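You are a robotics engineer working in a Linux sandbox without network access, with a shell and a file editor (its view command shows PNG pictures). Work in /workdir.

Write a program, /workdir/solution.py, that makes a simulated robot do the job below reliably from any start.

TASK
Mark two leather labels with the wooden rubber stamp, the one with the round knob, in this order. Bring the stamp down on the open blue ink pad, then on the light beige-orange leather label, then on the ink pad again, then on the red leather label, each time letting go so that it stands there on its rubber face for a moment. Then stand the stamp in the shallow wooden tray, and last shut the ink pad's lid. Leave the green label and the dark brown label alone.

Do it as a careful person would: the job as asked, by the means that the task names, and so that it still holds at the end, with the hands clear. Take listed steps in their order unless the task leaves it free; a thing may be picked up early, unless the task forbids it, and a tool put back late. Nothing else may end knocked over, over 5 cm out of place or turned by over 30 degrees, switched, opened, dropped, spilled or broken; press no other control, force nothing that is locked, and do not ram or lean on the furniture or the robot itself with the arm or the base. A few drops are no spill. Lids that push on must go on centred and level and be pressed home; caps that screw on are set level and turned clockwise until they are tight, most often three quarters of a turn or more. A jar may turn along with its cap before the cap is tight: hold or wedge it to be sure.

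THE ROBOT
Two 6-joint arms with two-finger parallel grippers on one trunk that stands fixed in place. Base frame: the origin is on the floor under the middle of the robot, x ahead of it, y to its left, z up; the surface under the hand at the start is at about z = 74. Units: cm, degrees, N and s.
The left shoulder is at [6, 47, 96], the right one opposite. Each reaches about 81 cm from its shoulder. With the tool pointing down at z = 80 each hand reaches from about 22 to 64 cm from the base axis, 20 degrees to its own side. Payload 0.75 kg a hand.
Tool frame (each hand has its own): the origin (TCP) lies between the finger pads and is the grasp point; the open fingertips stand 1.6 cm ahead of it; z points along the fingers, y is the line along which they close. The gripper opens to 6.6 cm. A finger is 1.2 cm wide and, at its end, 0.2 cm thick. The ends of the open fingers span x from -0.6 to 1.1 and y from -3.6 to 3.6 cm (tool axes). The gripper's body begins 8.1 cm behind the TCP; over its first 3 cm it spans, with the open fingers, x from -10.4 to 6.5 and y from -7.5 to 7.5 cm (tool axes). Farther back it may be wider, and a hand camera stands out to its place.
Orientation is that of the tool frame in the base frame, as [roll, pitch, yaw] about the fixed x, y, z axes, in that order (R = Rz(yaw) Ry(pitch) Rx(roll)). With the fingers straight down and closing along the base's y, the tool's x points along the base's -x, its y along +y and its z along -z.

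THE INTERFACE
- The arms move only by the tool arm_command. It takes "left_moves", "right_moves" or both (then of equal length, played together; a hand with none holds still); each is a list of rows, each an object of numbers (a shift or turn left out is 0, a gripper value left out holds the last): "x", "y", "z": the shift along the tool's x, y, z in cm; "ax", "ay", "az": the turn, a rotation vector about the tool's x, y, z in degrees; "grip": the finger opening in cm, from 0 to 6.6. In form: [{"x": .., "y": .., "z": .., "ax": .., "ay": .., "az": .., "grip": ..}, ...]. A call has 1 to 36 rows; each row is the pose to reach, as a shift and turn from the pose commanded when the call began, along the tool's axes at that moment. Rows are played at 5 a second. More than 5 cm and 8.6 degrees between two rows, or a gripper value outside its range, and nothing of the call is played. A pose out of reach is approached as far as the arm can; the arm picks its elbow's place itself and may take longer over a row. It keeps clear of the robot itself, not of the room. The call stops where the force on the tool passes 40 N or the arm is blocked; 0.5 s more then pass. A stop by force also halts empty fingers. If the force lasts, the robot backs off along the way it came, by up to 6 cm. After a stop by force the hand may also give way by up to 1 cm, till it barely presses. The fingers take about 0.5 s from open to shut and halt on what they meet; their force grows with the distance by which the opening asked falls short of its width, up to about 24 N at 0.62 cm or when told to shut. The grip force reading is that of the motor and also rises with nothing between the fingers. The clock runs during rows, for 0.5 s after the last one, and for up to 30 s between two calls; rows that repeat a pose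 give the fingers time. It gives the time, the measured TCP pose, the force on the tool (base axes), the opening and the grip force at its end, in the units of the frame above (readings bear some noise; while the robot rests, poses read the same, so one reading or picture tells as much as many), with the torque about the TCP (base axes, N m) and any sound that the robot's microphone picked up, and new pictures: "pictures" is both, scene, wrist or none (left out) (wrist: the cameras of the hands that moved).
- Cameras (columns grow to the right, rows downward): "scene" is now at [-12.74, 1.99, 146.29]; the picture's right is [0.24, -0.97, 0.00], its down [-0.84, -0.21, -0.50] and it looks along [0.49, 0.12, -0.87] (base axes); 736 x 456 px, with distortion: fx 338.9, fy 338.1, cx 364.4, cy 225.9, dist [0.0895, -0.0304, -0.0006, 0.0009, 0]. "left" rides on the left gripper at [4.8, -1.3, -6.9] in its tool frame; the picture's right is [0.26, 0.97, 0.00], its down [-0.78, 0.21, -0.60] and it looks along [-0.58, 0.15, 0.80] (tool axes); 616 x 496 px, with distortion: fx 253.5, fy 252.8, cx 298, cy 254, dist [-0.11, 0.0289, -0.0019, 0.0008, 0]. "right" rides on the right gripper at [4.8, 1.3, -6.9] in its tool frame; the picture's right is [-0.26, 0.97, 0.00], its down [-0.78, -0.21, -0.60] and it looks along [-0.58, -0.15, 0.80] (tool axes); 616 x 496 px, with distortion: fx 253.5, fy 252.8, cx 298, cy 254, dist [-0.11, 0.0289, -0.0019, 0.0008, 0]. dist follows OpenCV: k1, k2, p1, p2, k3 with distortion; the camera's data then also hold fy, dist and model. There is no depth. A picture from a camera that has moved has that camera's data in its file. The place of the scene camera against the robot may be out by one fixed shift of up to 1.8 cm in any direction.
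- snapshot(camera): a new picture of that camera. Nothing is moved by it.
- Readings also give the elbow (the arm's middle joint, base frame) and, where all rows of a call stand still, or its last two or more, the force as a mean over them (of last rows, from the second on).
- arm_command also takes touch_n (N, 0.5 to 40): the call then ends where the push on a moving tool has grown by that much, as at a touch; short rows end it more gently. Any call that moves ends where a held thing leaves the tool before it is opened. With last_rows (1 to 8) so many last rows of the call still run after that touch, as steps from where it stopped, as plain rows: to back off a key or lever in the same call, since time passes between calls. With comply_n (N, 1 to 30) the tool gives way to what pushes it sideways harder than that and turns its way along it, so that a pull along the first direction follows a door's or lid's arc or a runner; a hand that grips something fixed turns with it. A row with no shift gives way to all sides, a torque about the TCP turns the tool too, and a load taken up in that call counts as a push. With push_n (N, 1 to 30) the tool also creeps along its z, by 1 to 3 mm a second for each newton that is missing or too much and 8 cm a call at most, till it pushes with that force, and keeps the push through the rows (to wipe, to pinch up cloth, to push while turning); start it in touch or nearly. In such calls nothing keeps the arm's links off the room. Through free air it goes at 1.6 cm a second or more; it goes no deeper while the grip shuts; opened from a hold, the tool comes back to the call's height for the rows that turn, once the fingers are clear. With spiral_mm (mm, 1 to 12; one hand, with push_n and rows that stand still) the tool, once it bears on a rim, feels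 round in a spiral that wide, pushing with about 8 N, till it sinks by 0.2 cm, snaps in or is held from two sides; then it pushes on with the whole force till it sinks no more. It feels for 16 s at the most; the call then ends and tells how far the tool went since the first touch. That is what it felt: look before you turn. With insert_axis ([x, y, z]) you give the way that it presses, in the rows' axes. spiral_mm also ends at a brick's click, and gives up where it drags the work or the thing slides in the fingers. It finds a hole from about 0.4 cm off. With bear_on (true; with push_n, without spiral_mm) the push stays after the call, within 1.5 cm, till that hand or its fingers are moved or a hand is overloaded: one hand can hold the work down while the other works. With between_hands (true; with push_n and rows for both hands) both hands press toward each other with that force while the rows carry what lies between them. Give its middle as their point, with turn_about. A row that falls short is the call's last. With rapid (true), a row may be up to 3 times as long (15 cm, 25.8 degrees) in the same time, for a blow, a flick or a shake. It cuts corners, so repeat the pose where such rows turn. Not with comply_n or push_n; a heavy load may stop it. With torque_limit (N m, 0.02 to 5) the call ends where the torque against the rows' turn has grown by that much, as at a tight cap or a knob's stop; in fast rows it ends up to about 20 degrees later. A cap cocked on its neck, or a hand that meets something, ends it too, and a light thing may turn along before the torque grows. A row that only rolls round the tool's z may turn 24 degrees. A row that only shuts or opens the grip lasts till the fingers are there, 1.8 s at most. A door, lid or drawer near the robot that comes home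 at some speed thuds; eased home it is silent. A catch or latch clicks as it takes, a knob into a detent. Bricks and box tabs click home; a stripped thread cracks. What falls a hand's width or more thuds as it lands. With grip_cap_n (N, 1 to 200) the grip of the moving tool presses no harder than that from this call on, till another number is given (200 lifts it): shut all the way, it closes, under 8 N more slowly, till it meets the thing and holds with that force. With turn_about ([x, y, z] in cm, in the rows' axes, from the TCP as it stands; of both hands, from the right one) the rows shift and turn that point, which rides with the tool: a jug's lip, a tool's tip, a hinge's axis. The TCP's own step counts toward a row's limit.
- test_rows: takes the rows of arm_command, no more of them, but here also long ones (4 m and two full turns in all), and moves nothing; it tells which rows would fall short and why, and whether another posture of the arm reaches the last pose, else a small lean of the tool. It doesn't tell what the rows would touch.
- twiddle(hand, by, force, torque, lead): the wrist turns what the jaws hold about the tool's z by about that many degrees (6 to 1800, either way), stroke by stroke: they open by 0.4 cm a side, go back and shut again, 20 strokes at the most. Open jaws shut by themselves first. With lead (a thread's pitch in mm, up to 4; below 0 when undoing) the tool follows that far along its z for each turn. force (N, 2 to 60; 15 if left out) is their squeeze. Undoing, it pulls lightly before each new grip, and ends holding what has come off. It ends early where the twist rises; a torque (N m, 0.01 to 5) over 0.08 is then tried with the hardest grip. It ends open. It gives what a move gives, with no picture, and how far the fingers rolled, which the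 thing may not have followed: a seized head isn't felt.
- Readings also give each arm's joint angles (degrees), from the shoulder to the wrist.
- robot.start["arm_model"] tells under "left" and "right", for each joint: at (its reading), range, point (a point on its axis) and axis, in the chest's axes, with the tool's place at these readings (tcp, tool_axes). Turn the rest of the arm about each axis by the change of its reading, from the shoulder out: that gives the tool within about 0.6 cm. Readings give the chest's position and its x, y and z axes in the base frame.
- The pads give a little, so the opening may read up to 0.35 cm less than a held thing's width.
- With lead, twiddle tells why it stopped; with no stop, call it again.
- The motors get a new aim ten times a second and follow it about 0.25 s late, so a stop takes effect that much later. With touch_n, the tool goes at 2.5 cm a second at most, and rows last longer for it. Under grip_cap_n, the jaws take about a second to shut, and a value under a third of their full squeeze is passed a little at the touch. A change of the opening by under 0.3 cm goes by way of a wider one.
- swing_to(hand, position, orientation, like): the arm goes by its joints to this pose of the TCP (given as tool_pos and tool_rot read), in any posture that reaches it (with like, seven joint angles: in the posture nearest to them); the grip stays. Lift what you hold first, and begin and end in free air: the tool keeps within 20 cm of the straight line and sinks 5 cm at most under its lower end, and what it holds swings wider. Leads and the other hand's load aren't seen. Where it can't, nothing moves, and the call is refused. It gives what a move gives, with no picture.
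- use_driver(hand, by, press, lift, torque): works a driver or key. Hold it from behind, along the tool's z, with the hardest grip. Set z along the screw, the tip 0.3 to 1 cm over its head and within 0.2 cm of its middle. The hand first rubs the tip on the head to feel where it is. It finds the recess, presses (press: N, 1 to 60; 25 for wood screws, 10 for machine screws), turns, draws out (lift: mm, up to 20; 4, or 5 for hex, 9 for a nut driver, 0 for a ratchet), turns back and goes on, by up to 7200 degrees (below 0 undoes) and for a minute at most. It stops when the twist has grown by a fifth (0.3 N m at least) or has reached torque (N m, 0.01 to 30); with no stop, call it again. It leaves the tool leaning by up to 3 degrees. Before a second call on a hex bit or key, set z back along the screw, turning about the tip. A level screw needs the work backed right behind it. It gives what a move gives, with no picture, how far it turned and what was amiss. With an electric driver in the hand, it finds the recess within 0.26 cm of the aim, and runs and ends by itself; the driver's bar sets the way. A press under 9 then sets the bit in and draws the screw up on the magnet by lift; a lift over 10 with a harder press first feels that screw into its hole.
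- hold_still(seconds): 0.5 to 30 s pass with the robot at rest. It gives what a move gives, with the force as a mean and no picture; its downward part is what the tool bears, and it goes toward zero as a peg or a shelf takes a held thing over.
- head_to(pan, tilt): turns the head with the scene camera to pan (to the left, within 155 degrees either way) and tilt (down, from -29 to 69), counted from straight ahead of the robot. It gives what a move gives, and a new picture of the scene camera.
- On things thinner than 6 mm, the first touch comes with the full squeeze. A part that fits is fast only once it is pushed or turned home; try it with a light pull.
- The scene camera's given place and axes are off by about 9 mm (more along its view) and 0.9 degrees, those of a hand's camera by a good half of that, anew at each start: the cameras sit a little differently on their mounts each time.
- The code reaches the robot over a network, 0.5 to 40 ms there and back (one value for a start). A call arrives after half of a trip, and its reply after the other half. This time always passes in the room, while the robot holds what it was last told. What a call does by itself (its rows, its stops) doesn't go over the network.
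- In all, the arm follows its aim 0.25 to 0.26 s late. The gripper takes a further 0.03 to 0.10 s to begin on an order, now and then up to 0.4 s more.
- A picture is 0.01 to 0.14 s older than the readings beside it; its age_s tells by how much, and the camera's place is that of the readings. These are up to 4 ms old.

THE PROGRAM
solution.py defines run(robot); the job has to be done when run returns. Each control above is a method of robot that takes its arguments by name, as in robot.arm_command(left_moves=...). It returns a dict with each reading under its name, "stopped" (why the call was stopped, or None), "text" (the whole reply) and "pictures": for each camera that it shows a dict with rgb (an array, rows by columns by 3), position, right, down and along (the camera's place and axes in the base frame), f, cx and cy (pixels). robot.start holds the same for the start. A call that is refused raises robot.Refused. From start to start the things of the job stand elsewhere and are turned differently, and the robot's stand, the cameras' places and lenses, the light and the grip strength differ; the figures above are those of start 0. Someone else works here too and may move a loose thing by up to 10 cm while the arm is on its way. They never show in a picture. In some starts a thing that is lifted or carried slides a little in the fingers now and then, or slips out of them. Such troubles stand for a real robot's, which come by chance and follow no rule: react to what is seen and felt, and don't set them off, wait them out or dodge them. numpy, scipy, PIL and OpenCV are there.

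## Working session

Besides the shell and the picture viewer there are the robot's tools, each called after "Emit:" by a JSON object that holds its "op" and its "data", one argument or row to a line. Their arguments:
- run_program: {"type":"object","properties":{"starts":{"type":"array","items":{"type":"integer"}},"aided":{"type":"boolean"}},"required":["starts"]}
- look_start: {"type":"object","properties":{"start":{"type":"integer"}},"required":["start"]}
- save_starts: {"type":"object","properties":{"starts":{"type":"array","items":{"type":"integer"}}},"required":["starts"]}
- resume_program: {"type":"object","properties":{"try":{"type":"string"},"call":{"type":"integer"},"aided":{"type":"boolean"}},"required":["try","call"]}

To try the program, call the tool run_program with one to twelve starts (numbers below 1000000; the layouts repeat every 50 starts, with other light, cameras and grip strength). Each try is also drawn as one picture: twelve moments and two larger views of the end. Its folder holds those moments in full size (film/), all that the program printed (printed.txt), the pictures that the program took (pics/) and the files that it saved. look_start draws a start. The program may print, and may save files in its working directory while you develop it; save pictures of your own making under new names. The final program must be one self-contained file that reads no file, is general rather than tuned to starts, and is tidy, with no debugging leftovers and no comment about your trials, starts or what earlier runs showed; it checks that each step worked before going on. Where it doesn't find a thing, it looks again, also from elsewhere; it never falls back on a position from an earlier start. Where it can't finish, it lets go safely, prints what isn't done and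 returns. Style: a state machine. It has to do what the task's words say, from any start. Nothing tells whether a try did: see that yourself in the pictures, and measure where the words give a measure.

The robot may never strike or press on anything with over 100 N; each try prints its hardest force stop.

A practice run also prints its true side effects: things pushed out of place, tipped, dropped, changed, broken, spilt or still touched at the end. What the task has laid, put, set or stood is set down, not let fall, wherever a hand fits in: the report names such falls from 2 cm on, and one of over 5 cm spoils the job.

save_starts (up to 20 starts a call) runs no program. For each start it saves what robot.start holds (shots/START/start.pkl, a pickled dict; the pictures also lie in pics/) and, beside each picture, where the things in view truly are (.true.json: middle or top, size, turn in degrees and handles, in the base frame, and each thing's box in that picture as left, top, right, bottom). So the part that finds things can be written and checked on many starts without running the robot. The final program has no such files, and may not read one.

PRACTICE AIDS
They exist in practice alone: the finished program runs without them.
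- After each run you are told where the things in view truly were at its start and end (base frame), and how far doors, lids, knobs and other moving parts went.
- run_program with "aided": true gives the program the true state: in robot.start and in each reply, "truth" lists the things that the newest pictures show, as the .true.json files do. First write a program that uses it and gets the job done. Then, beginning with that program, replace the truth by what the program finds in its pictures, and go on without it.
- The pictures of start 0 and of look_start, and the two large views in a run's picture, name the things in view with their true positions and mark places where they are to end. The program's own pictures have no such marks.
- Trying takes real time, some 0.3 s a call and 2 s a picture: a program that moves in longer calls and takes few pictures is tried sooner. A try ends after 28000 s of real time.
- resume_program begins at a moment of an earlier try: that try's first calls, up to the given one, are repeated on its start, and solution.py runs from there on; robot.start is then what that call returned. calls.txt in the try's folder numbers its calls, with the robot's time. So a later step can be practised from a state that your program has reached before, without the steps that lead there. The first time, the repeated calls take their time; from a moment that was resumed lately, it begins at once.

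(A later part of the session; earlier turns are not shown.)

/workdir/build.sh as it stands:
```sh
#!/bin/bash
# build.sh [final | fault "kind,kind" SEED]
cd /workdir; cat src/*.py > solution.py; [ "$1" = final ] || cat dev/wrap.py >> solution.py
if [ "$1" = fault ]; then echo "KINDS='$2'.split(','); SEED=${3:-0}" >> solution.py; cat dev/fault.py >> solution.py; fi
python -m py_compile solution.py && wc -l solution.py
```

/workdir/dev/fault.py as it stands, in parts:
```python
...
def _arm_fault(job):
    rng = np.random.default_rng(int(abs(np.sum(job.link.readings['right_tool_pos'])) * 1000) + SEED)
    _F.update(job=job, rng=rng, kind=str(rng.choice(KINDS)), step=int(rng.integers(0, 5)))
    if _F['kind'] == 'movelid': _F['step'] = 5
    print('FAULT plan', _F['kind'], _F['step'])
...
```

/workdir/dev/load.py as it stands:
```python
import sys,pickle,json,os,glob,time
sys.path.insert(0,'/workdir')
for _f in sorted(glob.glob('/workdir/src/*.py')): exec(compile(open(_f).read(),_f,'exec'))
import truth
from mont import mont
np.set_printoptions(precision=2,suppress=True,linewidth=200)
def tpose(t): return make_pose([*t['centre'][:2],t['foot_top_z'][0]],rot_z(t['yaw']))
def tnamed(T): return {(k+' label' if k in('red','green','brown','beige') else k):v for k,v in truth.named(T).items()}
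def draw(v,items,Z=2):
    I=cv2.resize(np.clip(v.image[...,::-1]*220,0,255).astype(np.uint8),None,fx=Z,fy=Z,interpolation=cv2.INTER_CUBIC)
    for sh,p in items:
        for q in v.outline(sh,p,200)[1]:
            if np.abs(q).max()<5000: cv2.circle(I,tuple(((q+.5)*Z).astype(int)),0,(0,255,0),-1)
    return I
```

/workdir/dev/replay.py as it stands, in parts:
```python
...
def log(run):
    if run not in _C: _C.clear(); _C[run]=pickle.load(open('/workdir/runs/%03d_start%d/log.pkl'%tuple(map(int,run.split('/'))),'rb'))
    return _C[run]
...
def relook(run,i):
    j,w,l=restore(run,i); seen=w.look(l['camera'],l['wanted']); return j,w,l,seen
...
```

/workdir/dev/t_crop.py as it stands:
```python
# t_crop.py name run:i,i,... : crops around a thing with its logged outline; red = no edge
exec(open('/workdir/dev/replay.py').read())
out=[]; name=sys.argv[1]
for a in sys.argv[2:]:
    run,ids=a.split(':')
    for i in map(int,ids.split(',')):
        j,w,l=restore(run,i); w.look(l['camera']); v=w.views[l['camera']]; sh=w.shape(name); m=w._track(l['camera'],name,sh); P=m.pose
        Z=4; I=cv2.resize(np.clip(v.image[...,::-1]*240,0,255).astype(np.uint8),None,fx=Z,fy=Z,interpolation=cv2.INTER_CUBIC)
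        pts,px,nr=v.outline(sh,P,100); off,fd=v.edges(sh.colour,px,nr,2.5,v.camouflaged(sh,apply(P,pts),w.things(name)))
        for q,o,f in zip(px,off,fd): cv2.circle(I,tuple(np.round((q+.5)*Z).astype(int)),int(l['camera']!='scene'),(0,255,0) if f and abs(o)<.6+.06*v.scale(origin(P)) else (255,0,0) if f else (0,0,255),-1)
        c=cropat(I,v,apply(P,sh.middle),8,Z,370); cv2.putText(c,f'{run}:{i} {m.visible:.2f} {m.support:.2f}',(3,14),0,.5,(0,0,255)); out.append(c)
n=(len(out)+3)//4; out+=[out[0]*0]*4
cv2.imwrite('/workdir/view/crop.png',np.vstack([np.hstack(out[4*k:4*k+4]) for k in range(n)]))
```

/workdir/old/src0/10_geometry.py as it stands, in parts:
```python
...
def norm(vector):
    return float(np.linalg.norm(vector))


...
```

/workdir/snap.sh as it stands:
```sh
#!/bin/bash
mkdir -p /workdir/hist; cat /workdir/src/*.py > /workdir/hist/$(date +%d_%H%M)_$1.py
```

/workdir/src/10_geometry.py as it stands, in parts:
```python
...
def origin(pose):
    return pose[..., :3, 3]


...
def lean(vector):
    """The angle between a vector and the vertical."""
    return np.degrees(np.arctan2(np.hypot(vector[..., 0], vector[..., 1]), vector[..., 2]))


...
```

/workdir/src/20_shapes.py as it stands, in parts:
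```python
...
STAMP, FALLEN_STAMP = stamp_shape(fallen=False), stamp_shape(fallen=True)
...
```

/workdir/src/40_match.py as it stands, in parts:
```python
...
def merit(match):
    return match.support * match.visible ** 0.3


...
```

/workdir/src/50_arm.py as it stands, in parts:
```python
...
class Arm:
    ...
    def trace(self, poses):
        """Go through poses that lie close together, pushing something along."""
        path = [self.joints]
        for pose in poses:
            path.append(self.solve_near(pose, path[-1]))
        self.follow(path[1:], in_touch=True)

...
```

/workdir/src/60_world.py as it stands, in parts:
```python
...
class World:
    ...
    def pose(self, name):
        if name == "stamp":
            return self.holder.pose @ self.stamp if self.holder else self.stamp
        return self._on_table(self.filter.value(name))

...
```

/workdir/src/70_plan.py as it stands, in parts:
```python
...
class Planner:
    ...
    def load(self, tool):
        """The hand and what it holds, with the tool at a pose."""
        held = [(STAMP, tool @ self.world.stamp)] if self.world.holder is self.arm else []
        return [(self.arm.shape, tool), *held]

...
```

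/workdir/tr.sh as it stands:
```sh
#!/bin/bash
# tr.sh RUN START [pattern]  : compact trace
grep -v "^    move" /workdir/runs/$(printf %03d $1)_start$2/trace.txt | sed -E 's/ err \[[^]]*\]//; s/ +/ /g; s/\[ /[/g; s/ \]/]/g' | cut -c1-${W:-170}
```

```bash
cd /workdir; ./snap.sh general >/dev/null; python sm.py 18 | cut -c1-400; W=200 ./tr.sh 18 183 | grep -A22 "FAULT" | tail -23;  W=200 ./tr.sh 18 166 | head -28
```

```text
154 | p 0.2/0.2 y0, b 0.8/0.7 y-0, p 0.3/0.3 y0, r 0.3/0.2 y-0, t 0.3/0.2 y-39   37:tra jump 5.5 39:tra jump 5.4
157 | p 0.8/0.8 y-0, b 0.3/0.2 y-0, p 0.3/0.3 y0, r 0.5/0.4 y-1, t 0.3/0.2 y8   35:tra jump 9.4 38:tra jump 9.4
160 | p 0.3/0.3 y0, b 0.7/0.7 y0, p 0.2/0.2 y-0, r 0.1/0.1 y-0, t 0.3/0.1 y2  
164 | p 0.5/0.4 y-0, b 0.4/0.4 y1, p 0.3/0.4 y-0, r 0.4/0.3 y-0, t 0.3/0.1 y4 | HO  14:bei jump 4.0 16:bei jump 4.0 49:slide 0.9 50:slide 0.7
166 | p 0.4/0.4 y0, b 0.6/0.6 y-0, p 0.2/0.2 y-1, r 0.5/0.3 y0, t 0.1/0.1 y90 | HO  8:pad jump 7.3 10:pad jump 7.3
175 | p 0.4/0.5 y0, p 0.5/0.5 y0, b 0.2/0.2 y0, p 0.4/0.4 y-0, r 0.3/0.1 y-1, t 0.5/0.4 y-40  
182 | p 0.3/0.3 y1, p 0.4/0.4 y-0, b 0.5/0.4 y0, p 0.3/0.4 y-0, r 0.5/0.4 y0, t 1.4/1.4 y16 | HO 
183 | p 0.4/0.4 y0, b 0.0/0.0 y0, p 0.3/0.4 y1, r 1.0/1.0 y-0, t 1.0/0.2 y-0 | HO 
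 FAULT belief of tray shifted [-3.6 6.4 0.] -19
CARRY step 4 c150 t178.3 left q [-61. 68. 45. -39. 47. 71.] w 2.88
 look 42 c153 left pa3/68 tr6/11 gr7/96 br10/98 be10/100 ro10/79 tr6/9 S:tr7/86 st9/94 knob [-4.43 -0.07 -1.79] lean 1.7 z 82.11 | true [26.6, 34.0, 86.0] tilt 1 d [-0.05 -0.26 0.01]
CARRY step 4 c153 t184.7 left q [3. 5. 150. -75. 39. 140.] w 2.88
 look 43 c156 left pa6/80 tr6/73 re10/0 br10/98 be10/100 pa6/80 tr6/73 st9/98 re10/0 S:re0/0 knob [-4.36 -0.05 -1.79] lean 0.8 z 78.69 | true [33.0, 32.4, 82.6] tilt 1 d [0.04 -0.17 -0.01]
SET_DOWN step 4 c156 t193.9 left q [-21. 17. 149. 25. -26. -11.] w 2.88
 look 44 c159 left tr4/85 br10/97 be10/100 tr4/83 st8/98 knob [-4.43 -0.04 -1.79] lean 1.1 z 75.71 | true [32.8, 26.2, 79.6] tilt 0 d [0.08 -0.23 0.01]
 look 45 c166 left tr4/80 br10/94 be10/100 tr4/80 st9/98 knob [-4.65 -0.05 -1.61] lean 0.2 z 74.53 | true [33.3, 25.9, 78.4] tilt 0 d [0.16 -0.33 0.03]
 on tray True [0.69 -0.05 0.53] yaw -1 lean 0.2 | TRUE [0.1 -0.2] foot 74.5 yaw -1.0 tilt 0
LET_STAND step 4 c166 t201.8 left q [-38. 34. 142. -2. -37. -1.] w 2.88
 look 46 c171 left pa4/28 tr7/86 gr7/100 br10/98 be10/100 ro7/76 pa4/28 tr7/84 st10/82 ro7/76 knob [-3.44 -0.08 5.11] lean 0.4 z 74.35 | true [33.3, 25.9, 78.4] tilt 0 d [0.52 -0.44 -0.15]
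 on tray True [1.02 -0. 0.35] yaw -0 lean 0.4 | TRUE [0.1 -0.2] foot 74.5 yaw -1.0 tilt 0
SURVEY step 5 c171 t208.0 left q [-39. 14. 150. -4. -25. 1.] w 4.99
SHUT_LID step 5 c171 t208.0 left q [-39. 14. 150. -4. -25. 1.] w 4.99
 look 47 c173 left pa10/100 tr5/100 re9/99 br9/100 be10/100 ro8/71 tr5/100 ro8/71 | true [33.3, 25.9, 78.4] tilt 0 d [0.52 -0.44 -0.15]
 look 48 c177 left pa5/31 tr7/100 re10/100 gr10/98 be10/100 ro6/78 pa5/31 S:pa5/31 ro6/78 | true [33.3, 25.9, 78.4] tilt 0 d [0.52 -0.44 -0.15]
 !! 181 heard: thud
CHECK_LID step 5 c184 t229.2 left q [-55. 49. 53. 7. 72. -49.] w 4.97
 look 49 c185 left pa10/92 tr4/100 re10/100 br4/100 be10/100 ro10/72 tr4/100 br4/100 ro10/73 | true [33.3, 25.9, 78.4] tilt 0 d [0.52 -0.44 -0.15]
CHECK_TRAY step 5 c185 t229.2 left q [-55. 49. 53. 7. 73. -49.] w 4.97
 look 50 c186 scene pa10/100 tr9/100 re10/100 gr10/92 br10/98 be10/100 ro10/55 st10/59 S:st9/62 ro10/55 | true [33.3, 25.9, 78.4] tilt 0 d [0.52 -0.44 -0.15]
 look 51 c188 left tr9/100 gr10/98 br10/98 be10/100 ro3/80 st10/83 ro3/80 knob [1.03 0.07 6.92] lean 2.7 z 74.46 | true [33.3, 25.9, 78.4] tilt 0 d [-0.05 -0.05 -0.05]
 on tray True [0.48 0.04 0.46] yaw -1 lean 2.7 | TRUE [0.1 -0.2] foot 74.5 yaw -1.0 tilt 0
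PREPARE step 0 c0 t0.0 right q [57. 53. 31. -0. 97. 57.] w 6.61
 look 0 c2 scene S:pa8/98 S:tr9/88 S:st10/93 S:re10/100 S:gr10/100 S:br10/100 S:be10/100 S:ro10/68 | true [40.9, 3.9, 77.9] tilt 0 d [0.57 -0.26 0.28]
 look 1 c3 left pa6/98 tr5/100 br10/95 be10/100 tr5/100 S:ro10/73 | true [40.9, 3.9, 77.9] tilt 0 d [0.57 -0.26 0.28]
 look 2 c4 right pa8/93 re4/88 gr5/100 br6/100 be10/100 re4/88 gr5/100 br6/100 S:ro4/91 | true [40.9, 3.9, 77.9] tilt 0 d [0.57 -0.26 0.28]
 look 3 c7 scene pa8/98 tr10/85 re10/100 gr10/100 br10/100 be10/99 st10/96 S:ro10/70 | true [40.9, 3.9, 77.9] tilt 0 d [0.65 0.15 0.2]
SURVEY step 0 c7 t15.9 right q [1. -4. 110. 1. 73. -49.] w 6.61
APPROACH step 0 c7 t15.9 right q [1. -4. 110. 1. 73. -49.] w 6.61
 look 4 c11 left re10/100 st10/96 knob [-0.14 -0.11 6.51] lean 0.3 z 73.90 | true [40.9, 3.9, 77.9] tilt 0 d [0.86 0.03 -0.1]
GRASP step 0 c11 t24.0 left q [-48. 51. 58. -6. 64. 35.] w 5.03
 look 5 c15 left re10/99 st8/99 knob [-0.1 0.1 -0.48] lean 0.3 z 74.03 | true [40.9, 3.9, 77.9] tilt 0 d [0.92 0.07 0.03]
 look 6 c19 left re10/100 st9/99 knob [-0.16 -0.07 -0.13] lean 0.2 z 74.03 | true [40.9, 3.9, 77.9] tilt 0 d [0.93 0.04 0.03]
 look 7 c23 left re9/99 st7/97 knob [-0.12 0.03 -0.17] lean 0.6 z 77.50 | true [41.1, 4.1, 81.3] tilt 0 d [0.91 0.1 0.1]
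 FAULT belief of pad shifted [7.2 -1.4 0.] -2
CARRY step 0 c23 t33.6 left q [-48. 54. 56. -6. 61. 35.] w 2.61
 look 8 c26 left pa7/34 pa7/34 S:pa3/100 st6/100 knob [-0.08 0.11 -0.18] lean 0.3 z 79.75 | true [44.7, 14.7, 83.6] tilt 0 d [0.97 0.3 0.05]
 look 9 c27 left pa7/34 pa7/34 S:pa3/100 | true [44.7, 14.7, 83.5] tilt 0 d [0.97 0.3 0.15]
 look 10 c28 scene pa8/92 tr10/84 re10/100 gr10/100 br10/100 be10/98 | true [44.7, 14.7, 83.5] tilt 0 d [0.99 0.3 0.17]
CARRY step 0 c28 t40.8 left q [-41. 43. 73. 5. 55. -22.] w 2.61
 look 11 c30 left pa7/90 br6/100 be10/100 st7/96 knob [0.49 0.03 -0.66] lean 6.5 z 79.93 | true [37.6, 16.1, 83.5] tilt 0 d [0.37 0.27 0.29]
SET_DOWN step 0 c30 t43.8 left q [-46. 33. 90. 7. 48. -31.] w 2.61
 look 12 c33 left pa6/93 br3/100 be10/100 pa6/93 st7/99 br3/100 knob [0.25 0.06 -0.36] lean 2.9 z 76.13 | true [38.1, 16.3, 79.9] tilt 6 d [0.64 0.31 0.12]
 look 13 c40 left pa6/94 be10/100 pa6/94 st7/100 knob [0.1 0.09 -0.26] lean 1.3 z 75.29 | true [38.2, 16.0, 79.2] tilt 1 d [0.81 0.22 -0.02]
 on pad True [-0.36 0.21 1.29] yaw 0 lean 1.3 | TRUE [0.4 -0.2] foot 75.3 yaw 0.0 tilt 1
LET_STAND step 0 c40 t50.7 left q [-44. 40. 89. 5. 45. -28.] w 2.61
 look 14 c45 left pa8/96 br10/97 be10/100 st9/86 knob [0.52 0.38 6.76] lean 0.3 z 75.16 | true [38.1, 16.0, 79.2] tilt 0 d [0.99 0.19 -0.14]
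 on pad True [-0.33 0.21 1.16] yaw 0 lean 0.3 | TRUE [0.3 -0.2] foot 75.3 yaw 0.0 tilt 0
SURVEY step 1 c45 t56.8 left q [-45. 32. 86. 4. 55. -27.] w 5.03
APPROACH step 1 c45 t56.8 left q [-45. 32. 86. 4. 55. -27.] w 5.03
```

```bash
cd /workdir && grep -B22 -A1 "on red" runs/018_start183/trace.txt | sed -E 's/ +/ /g' | cut -c1-210 | tail -27; cat > /tmp/t.py <<'EOF'
exec(open('/workdir/dev/replay.py').read())
_fit=fit
def fit(view,shape,*a,**k):
    m=_fit(view,shape,*a,**k)
    if shape is STAMP: print('  fit',round(m.visible,3),round(m.support,3),round(merit(m),3),origin(m.pose),lean(m.pose[:3,2]).round(1))
    return m
for i in (8,11,12,13): print(i); relook('18/166',i)
EOF
python /tmp/t.py
```

```text
 look 27 c101 right pa7/98 tr3/95 gr10/99 br10/100 be10/100 ro10/76 tr3/95 st10/98 ro10/76 err [-0. -0.1 0.2 -0.8 0.1 -1.3] knob [ 0.35 -0.15 6.68] lean 0.2 z 75.17 | true [39.1, 3.5, 79.2] tilt 0 d [-0.01 -0.1
GRASP step 3 c101 t120.4 right q [ 55. 60. 37. 4. 74. -24.] w 5.04
 move c102 right n7 to [39.1 3.3 81.5] miss [ 0.01 -0.04 0.19] 0.4 dq [-0. 0.1 -0.7 -0. 0.9 0.2] F [0.9, 0.4, 5.6]
 look 28 c103 right pa4/84 tr3/95 br10/100 be10/100 ro10/72 pa4/84 tr3/95 st9/100 ro10/72 err [-0. -0.1 0.3 -0.8 0.1 -1.3] knob [-0. 0.02 0.17] lean 0.2 z 75.20 | true [39.1, 3.5, 79.2] tilt 0 d [-0.01 -0.15 -0
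 move c106 right n4 to [38.7 3. 83.8] miss [-0.25 -0.24 -0.97] 1.1 dq [ 0.2 0.5 0.8 -0.3 -0.3 -0.3] F [0.1, 0.1, -9.1]
 look 29 c107 right pa6/92 gr7/99 br5/96 be10/100 ro8/73 st6/97 br5/96 ro8/73 err [-0. -0.1 0.3 -0.8 0.1 -1.3] knob [-0.16 0.09 -0.1 ] lean 1.7 z 77.82 | true [38.7, 3.3, 81.8] tilt 2 d [ 0.05 -0.25 -0.08]
CARRY step 3 c107 t126.7 right q [ 56. 64. 37. 3. 71. -24.] w 2.71
 move c108 right n12 to [ 45.5 -12.1 84.2] miss [-0.34 0.18 -0.11] 0.8 dq [ 0.3 -0.3 0.7 0.4 -0.6 -0.6] F [15.7, 15.7, -4.3]
 look 30 c109 right re10/100 st7/95 err [ 0. -0.1 0.3 -0.7 -0.1 -1.3] knob [-0.11 -0.08 -0.06] lean 0.5 z 78.17 | true [45.6, -11.8, 82.1] tilt 0 d [ 0.03 -0.34 -0.03]
SET_DOWN step 3 c109 t130.0 right q [43. 48. 66. -6. 58. 48.] w 2.71
 move c110 right n3 to [ 45.8 -17.9 83.4] miss [-0.14 0.26 0.05] 0.2 dq [ 0.3 0. -0.2 0.2 0.1 0.2] F [15.2, 12.5, -4.2]
 move c111 right n2 to [ 45.9 -18.2 82. ] miss [-0.01 0.01 0.44] 0.6 dq [ 0. -0.7 0.3 -0.1 -0.1 0.5] F [2.7, 2.5, 5.1]
 move c112 right n1 to [ 45.7 -18.1 81.6] miss [-0.15 0.05 0.02] 0.4 dq [ 0.1 -0.2 0.3 0.3 -0.1 0.2] F [-11.0, -8.9, 2.4]
 look 31 c113 right st7/98 S:re0/0 err [ 0. -0.1 0.3 -0.7 -0.1 -1.3] knob [-0.1 -0.09 -0.08] lean 0.3 z 75.57 | true [45.8, -17.9, 79.5] tilt 0 d [ 0.02 -0.34 -0.03]
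 move c114 right n1 to [ 45.8 -18.2 81.1] miss [-0.11 0.02 -0.04] 0.4 dq [-0. 0. -0. 0.5 0.3 -0.4] F [-12.5, -8.5, 4.1]
 move c115 right n2 to [ 46. -18.2 80.6] miss [ 0.08 -0.01 -0. ] 0.3 dq [-0. -0. 0.1 -0.2 -0.3 0. ] F [3.0, 2.2, 5.0]
 move c116 right n1 to [ 46. -18.2 80.3] miss [ 0.05 -0.02 0.08] 0.2 dq [-0. -0.1 0.1 -0.1 -0.1 -0. ] F [-6.9, -6.3, 5.0]
 move c117 right n1 to [ 46. -18.1 80.3] miss [0.11 0.03 0.34] 0.3 dq [-0. -0.3 -0.2 -0.1 0.3 -0.1] F [-12.7, -9.9, 8.9]
 move c118 right n1 to [ 46.2 -18. 80.3] miss [0.3 0.19 0.64] 0.9 dq [-0. -0.6 -0.3 -0. -0. -0.2] F [-0.8, -1.4, 11.9]
 look 32 c120 right st7/98 err [ 0. -0.1 0.3 -0.7 -0.1 -1.3] knob [-0.13 -0.07 -0.09] lean 1.1 z 74.37 | true [46.4, -17.7, 78.3] tilt 0 d [ 0.01 -0.29 -0.03]
 on red label True [0.58 0.23 0.37] yaw -0 lean 1.1 | TRUE [0.4 0.3] foot 74.4 yaw -1.0 tilt 0
LET_STAND step 3 c120 t137.7 right q [38. 46. 79. -6. 47. 44.] w 2.7
 move c123 right n7 to [ 45.7 -18.2 87. ] miss [ 0.08 -0.15 0.08] 0.4 dq [-0.1 -0.1 -0. -0.4 0.1 0.4] F [-0.2, -0.3, -8.5]
 look 33 c125 right st10/99 S:re0/0 err [ 0. -0.1 0.3 -0.7 -0.1 -1.3] knob [0.2 0.37 6.93] lean 0.3 z 74.18 | true [46.7, -17.3, 78.2] tilt 0 d [ 0.01 -0.27 -0.12]
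 look 34 c126 scene pa10/85 tr10/98 gr10/84 br10/98 be10/100 ro10/59 S:re0/0 ro10/59 err [ 1.4 -0.9 -1.2 -0.2 0.6 0.1] | true [46.7, -17.3, 78.2] tilt 0 d [ 0.01 -0.27 -0.12]
 on red label True [0.84 0.48 0.18] yaw -0 lean 0.3 | TRUE [0.7 0.7] foot 74.3 yaw -1.0 tilt 0
SURVEY step 4 c126 t143.3 right q [38. 39. 77. -6. 56. 44.] w 5.01
8
  fit 0.553 1.0 0.837 [45.64 14.98 79.69] 1.2
  fit 0.558 1.0 0.839 [45.64 14.98 79.67] 1.5
  fit 0.569 1.0 0.844 [45.65 14.98 79.74] 0.3
11
  fit 0.694 0.961 0.861 [38.63 16.17 79.96] 6.8
  fit 0.73 0.881 0.802 [38.64 16.14 79.83] 5.5
  fit 0.667 0.903 0.8 [38.64 16.02 79.4 ] 1.6
12
  fit 0.699 0.987 0.887 [38.66 16.61 76.13] 2.8
  fit 0.714 0.988 0.893 [38.66 16.61 76.13] 2.9
  fit 0.699 0.987 0.887 [38.66 16.61 76.13] 2.8
13
  fit 0.723 1.0 0.907 [39.15 16.18 75.29] 1.4
  fit 0.723 1.0 0.907 [39.15 16.18 75.29] 1.4
  fit 0.714 1.0 0.904 [39.15 16.18 75.29] 1.4
```

```bash
cd /workdir && cat > dev/t_drift.py <<'EOF'
import glob,re,sys,numpy as np,pickle
np.set_printoptions(precision=2,suppress=True,linewidth=200)
rows=[]
for d in sorted(glob.glob('/workdir/runs/'+sys.argv[1])):
    T=open(d+'/trace.txt').read().split('\n'); G=pickle.load(open(d+'/log.pkl','rb')); C=G['calls']
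    for k,x in enumerate(T):
        if not x.startswith('LET_STAND'): continue
        side=x.split()[5]; c=int(x.split()[3][1:]); step=int(x.split()[2])
        L=[l for l in G['looks'] if l['camera']==side]; i=[n for n,l in enumerate(L) if l['call']==c][0]
        try: P=[np.array([t for t in l['truth'] if t['name']=='rubber stamp'][0]['centre'][:2]) for l in L[i-1:i+2]]
        except Exception: P=[(l['poses']['stamp']@[0,0,3.9,1])[:2] for l in L[i-1:i+2]]
        r=P[0]-[6,47 if side=='left' else -47]; n=np.linalg.norm(r); r/=n; M=np.array([r,[-r[1],r[0]]])
        R=[np.array(C[j-1][2][side+'_tool_pos']) for j in range(c-4,c+3)]
        rows.append(np.r_[M@(P[1]-P[0]),M@(P[2]-P[1])])
        if len(sys.argv)>2 or np.linalg.norm(P[2]-P[0])>.55: print(d[-12:],step,side[0],'reach %.0f'%n,'lower',M@(P[1]-P[0]),'release',M@(P[2]-P[1]),'rad',np.diff([(M@q[:2])[0] for q in R]),'z',np.diff([q[2] for q in R]))
rows=np.array(rows); print(len(rows),rows.mean(0),rows.std(0))
EOF
python dev/t_drift.py '01[78]*'; python dev/t_crop.py stamp 18/166:8,11,12,13
```

```text
Traceback (most recent call last):
  File "/workdir/dev/t_drift.py", line 13, in <module>
    R=[np.array(C[j-1][2][side+'_tool_pos']) for j in range(c-4,c+3)]
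                ~~~~~~~~~^^^^^^^^^^^^^^^^^^
KeyError: 'right_tool_pos'
```

View /workdir/view/crop.png

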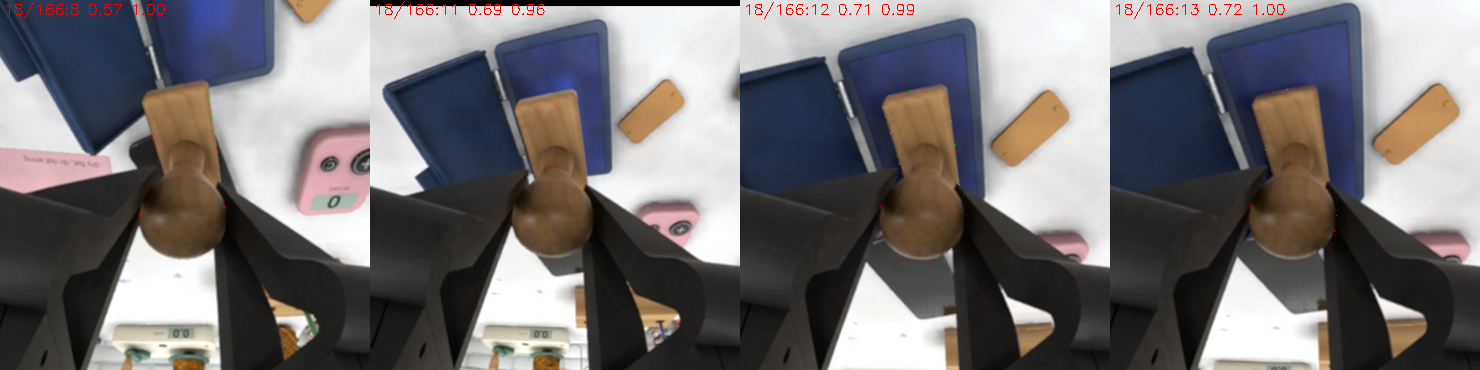

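```bash
cd /workdir && sed -i "s/R=\[np.array(C\[j-1\]\[2\]\[side+'_tool_pos'\]) for j in range(c-4,c+3)\]/R=[np.array(C[j-1][2][side+'_tool_pos']) for j in range(c-4,c+3) if side+'_tool_pos' in C[j-1][2]]/" dev/t_drift.py && python dev/t_drift.py '01[78]*'; cat > dev/t_heldlean.py <<'EOF'
import glob,sys,numpy as np,pickle
E=[]
for d in sorted(glob.glob('/workdir/runs/'+sys.argv[1])):
    G=pickle.load(open(d+'/log.pkl','rb'))
    for i,l in enumerate(G['looks']):
        st=[t for t in l['truth'] or [] if t['name']=='rubber stamp']
        if l['holder']==l['camera'] and 'stamp' in l['seen'] and st:
            e=np.degrees(np.arccos(l['poses']['stamp'][2,2]))-st[0]['tilt']; E.append(e)
            if abs(e)>2.5: print(d[-12:],i,round(e,1),st[0]['tilt'])
print(len(E),np.percentile(np.abs(E),[50,90,97,99]))
EOF
python dev/t_heldlean.py '01[124678]*'
```

```text
018_start175 4 l reach 35 lower [ 0.43 -0.33] release [0.09 0.05] rad [0.12 0.3  0.04 0.02 0.01] z [-0.03  0.02  0.01  0.01  0.05]
018_start183 3 r reach 49 lower [ 0.6  -0.19] release [0.48 0.15] rad [0.08 0.25 0.11 0.09 0.03] z [-0.04  0.01  0.08  0.14  0.03]
018_start183 4 l reach 34 lower [0.58 0.07] release [0. 0.] rad [0.28 0.2  0.03 0.01 0.01] z [-0.01 -0.07  0.03  0.    0.  ]
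70 [ 0.24 -0.02  0.01  0.  ] [0.14 0.12 0.08 0.05]
/011_start16 14 2.6 0
/011_start16 16 -3.6 4
/011_start16 17 -3.4 4
/011_start16 21 3.2 0
/011_start16 23 -2.5 3
/011_start16 35 3.6 1
/011_start16 37 -6.2 7
/011_start16 38 -5.7 7
/011_start16 58 -3.0 4
/011_start16 60 -3.5 5
s/011_start2 28 3.3 1
s/011_start5 30 2.6 1
s/011_start5 37 3.1 0
s/011_start6 39 5.1 2
s/011_start6 40 5.6 2
s/011_start6 41 5.7 2
s/011_start6 42 5.8 2
s/011_start6 43 5.1 2
s/011_start6 44 -6.2 7
s/011_start6 45 -4.8 7
/012_start61 37 2.7 1
017_start116 74 2.6 1
018_start164 49 7.7 1
018_start166 11 6.5 0
018_start166 12 -3.1 6
969 [0.48739985 1.16109579 2.23241092 4.90086514]
```

```bash
cd /workdir && sed -i "s/    _F.update(job=job, rng=rng, kind=str(rng.choice(KINDS))/    _F.update(job=job, rng=rng, kind=str(rng.choice(KINDS))/" dev/fault.py && ./build.sh fault movestamp,movelid,giveup 2
```

```text
1735 solution.py
```

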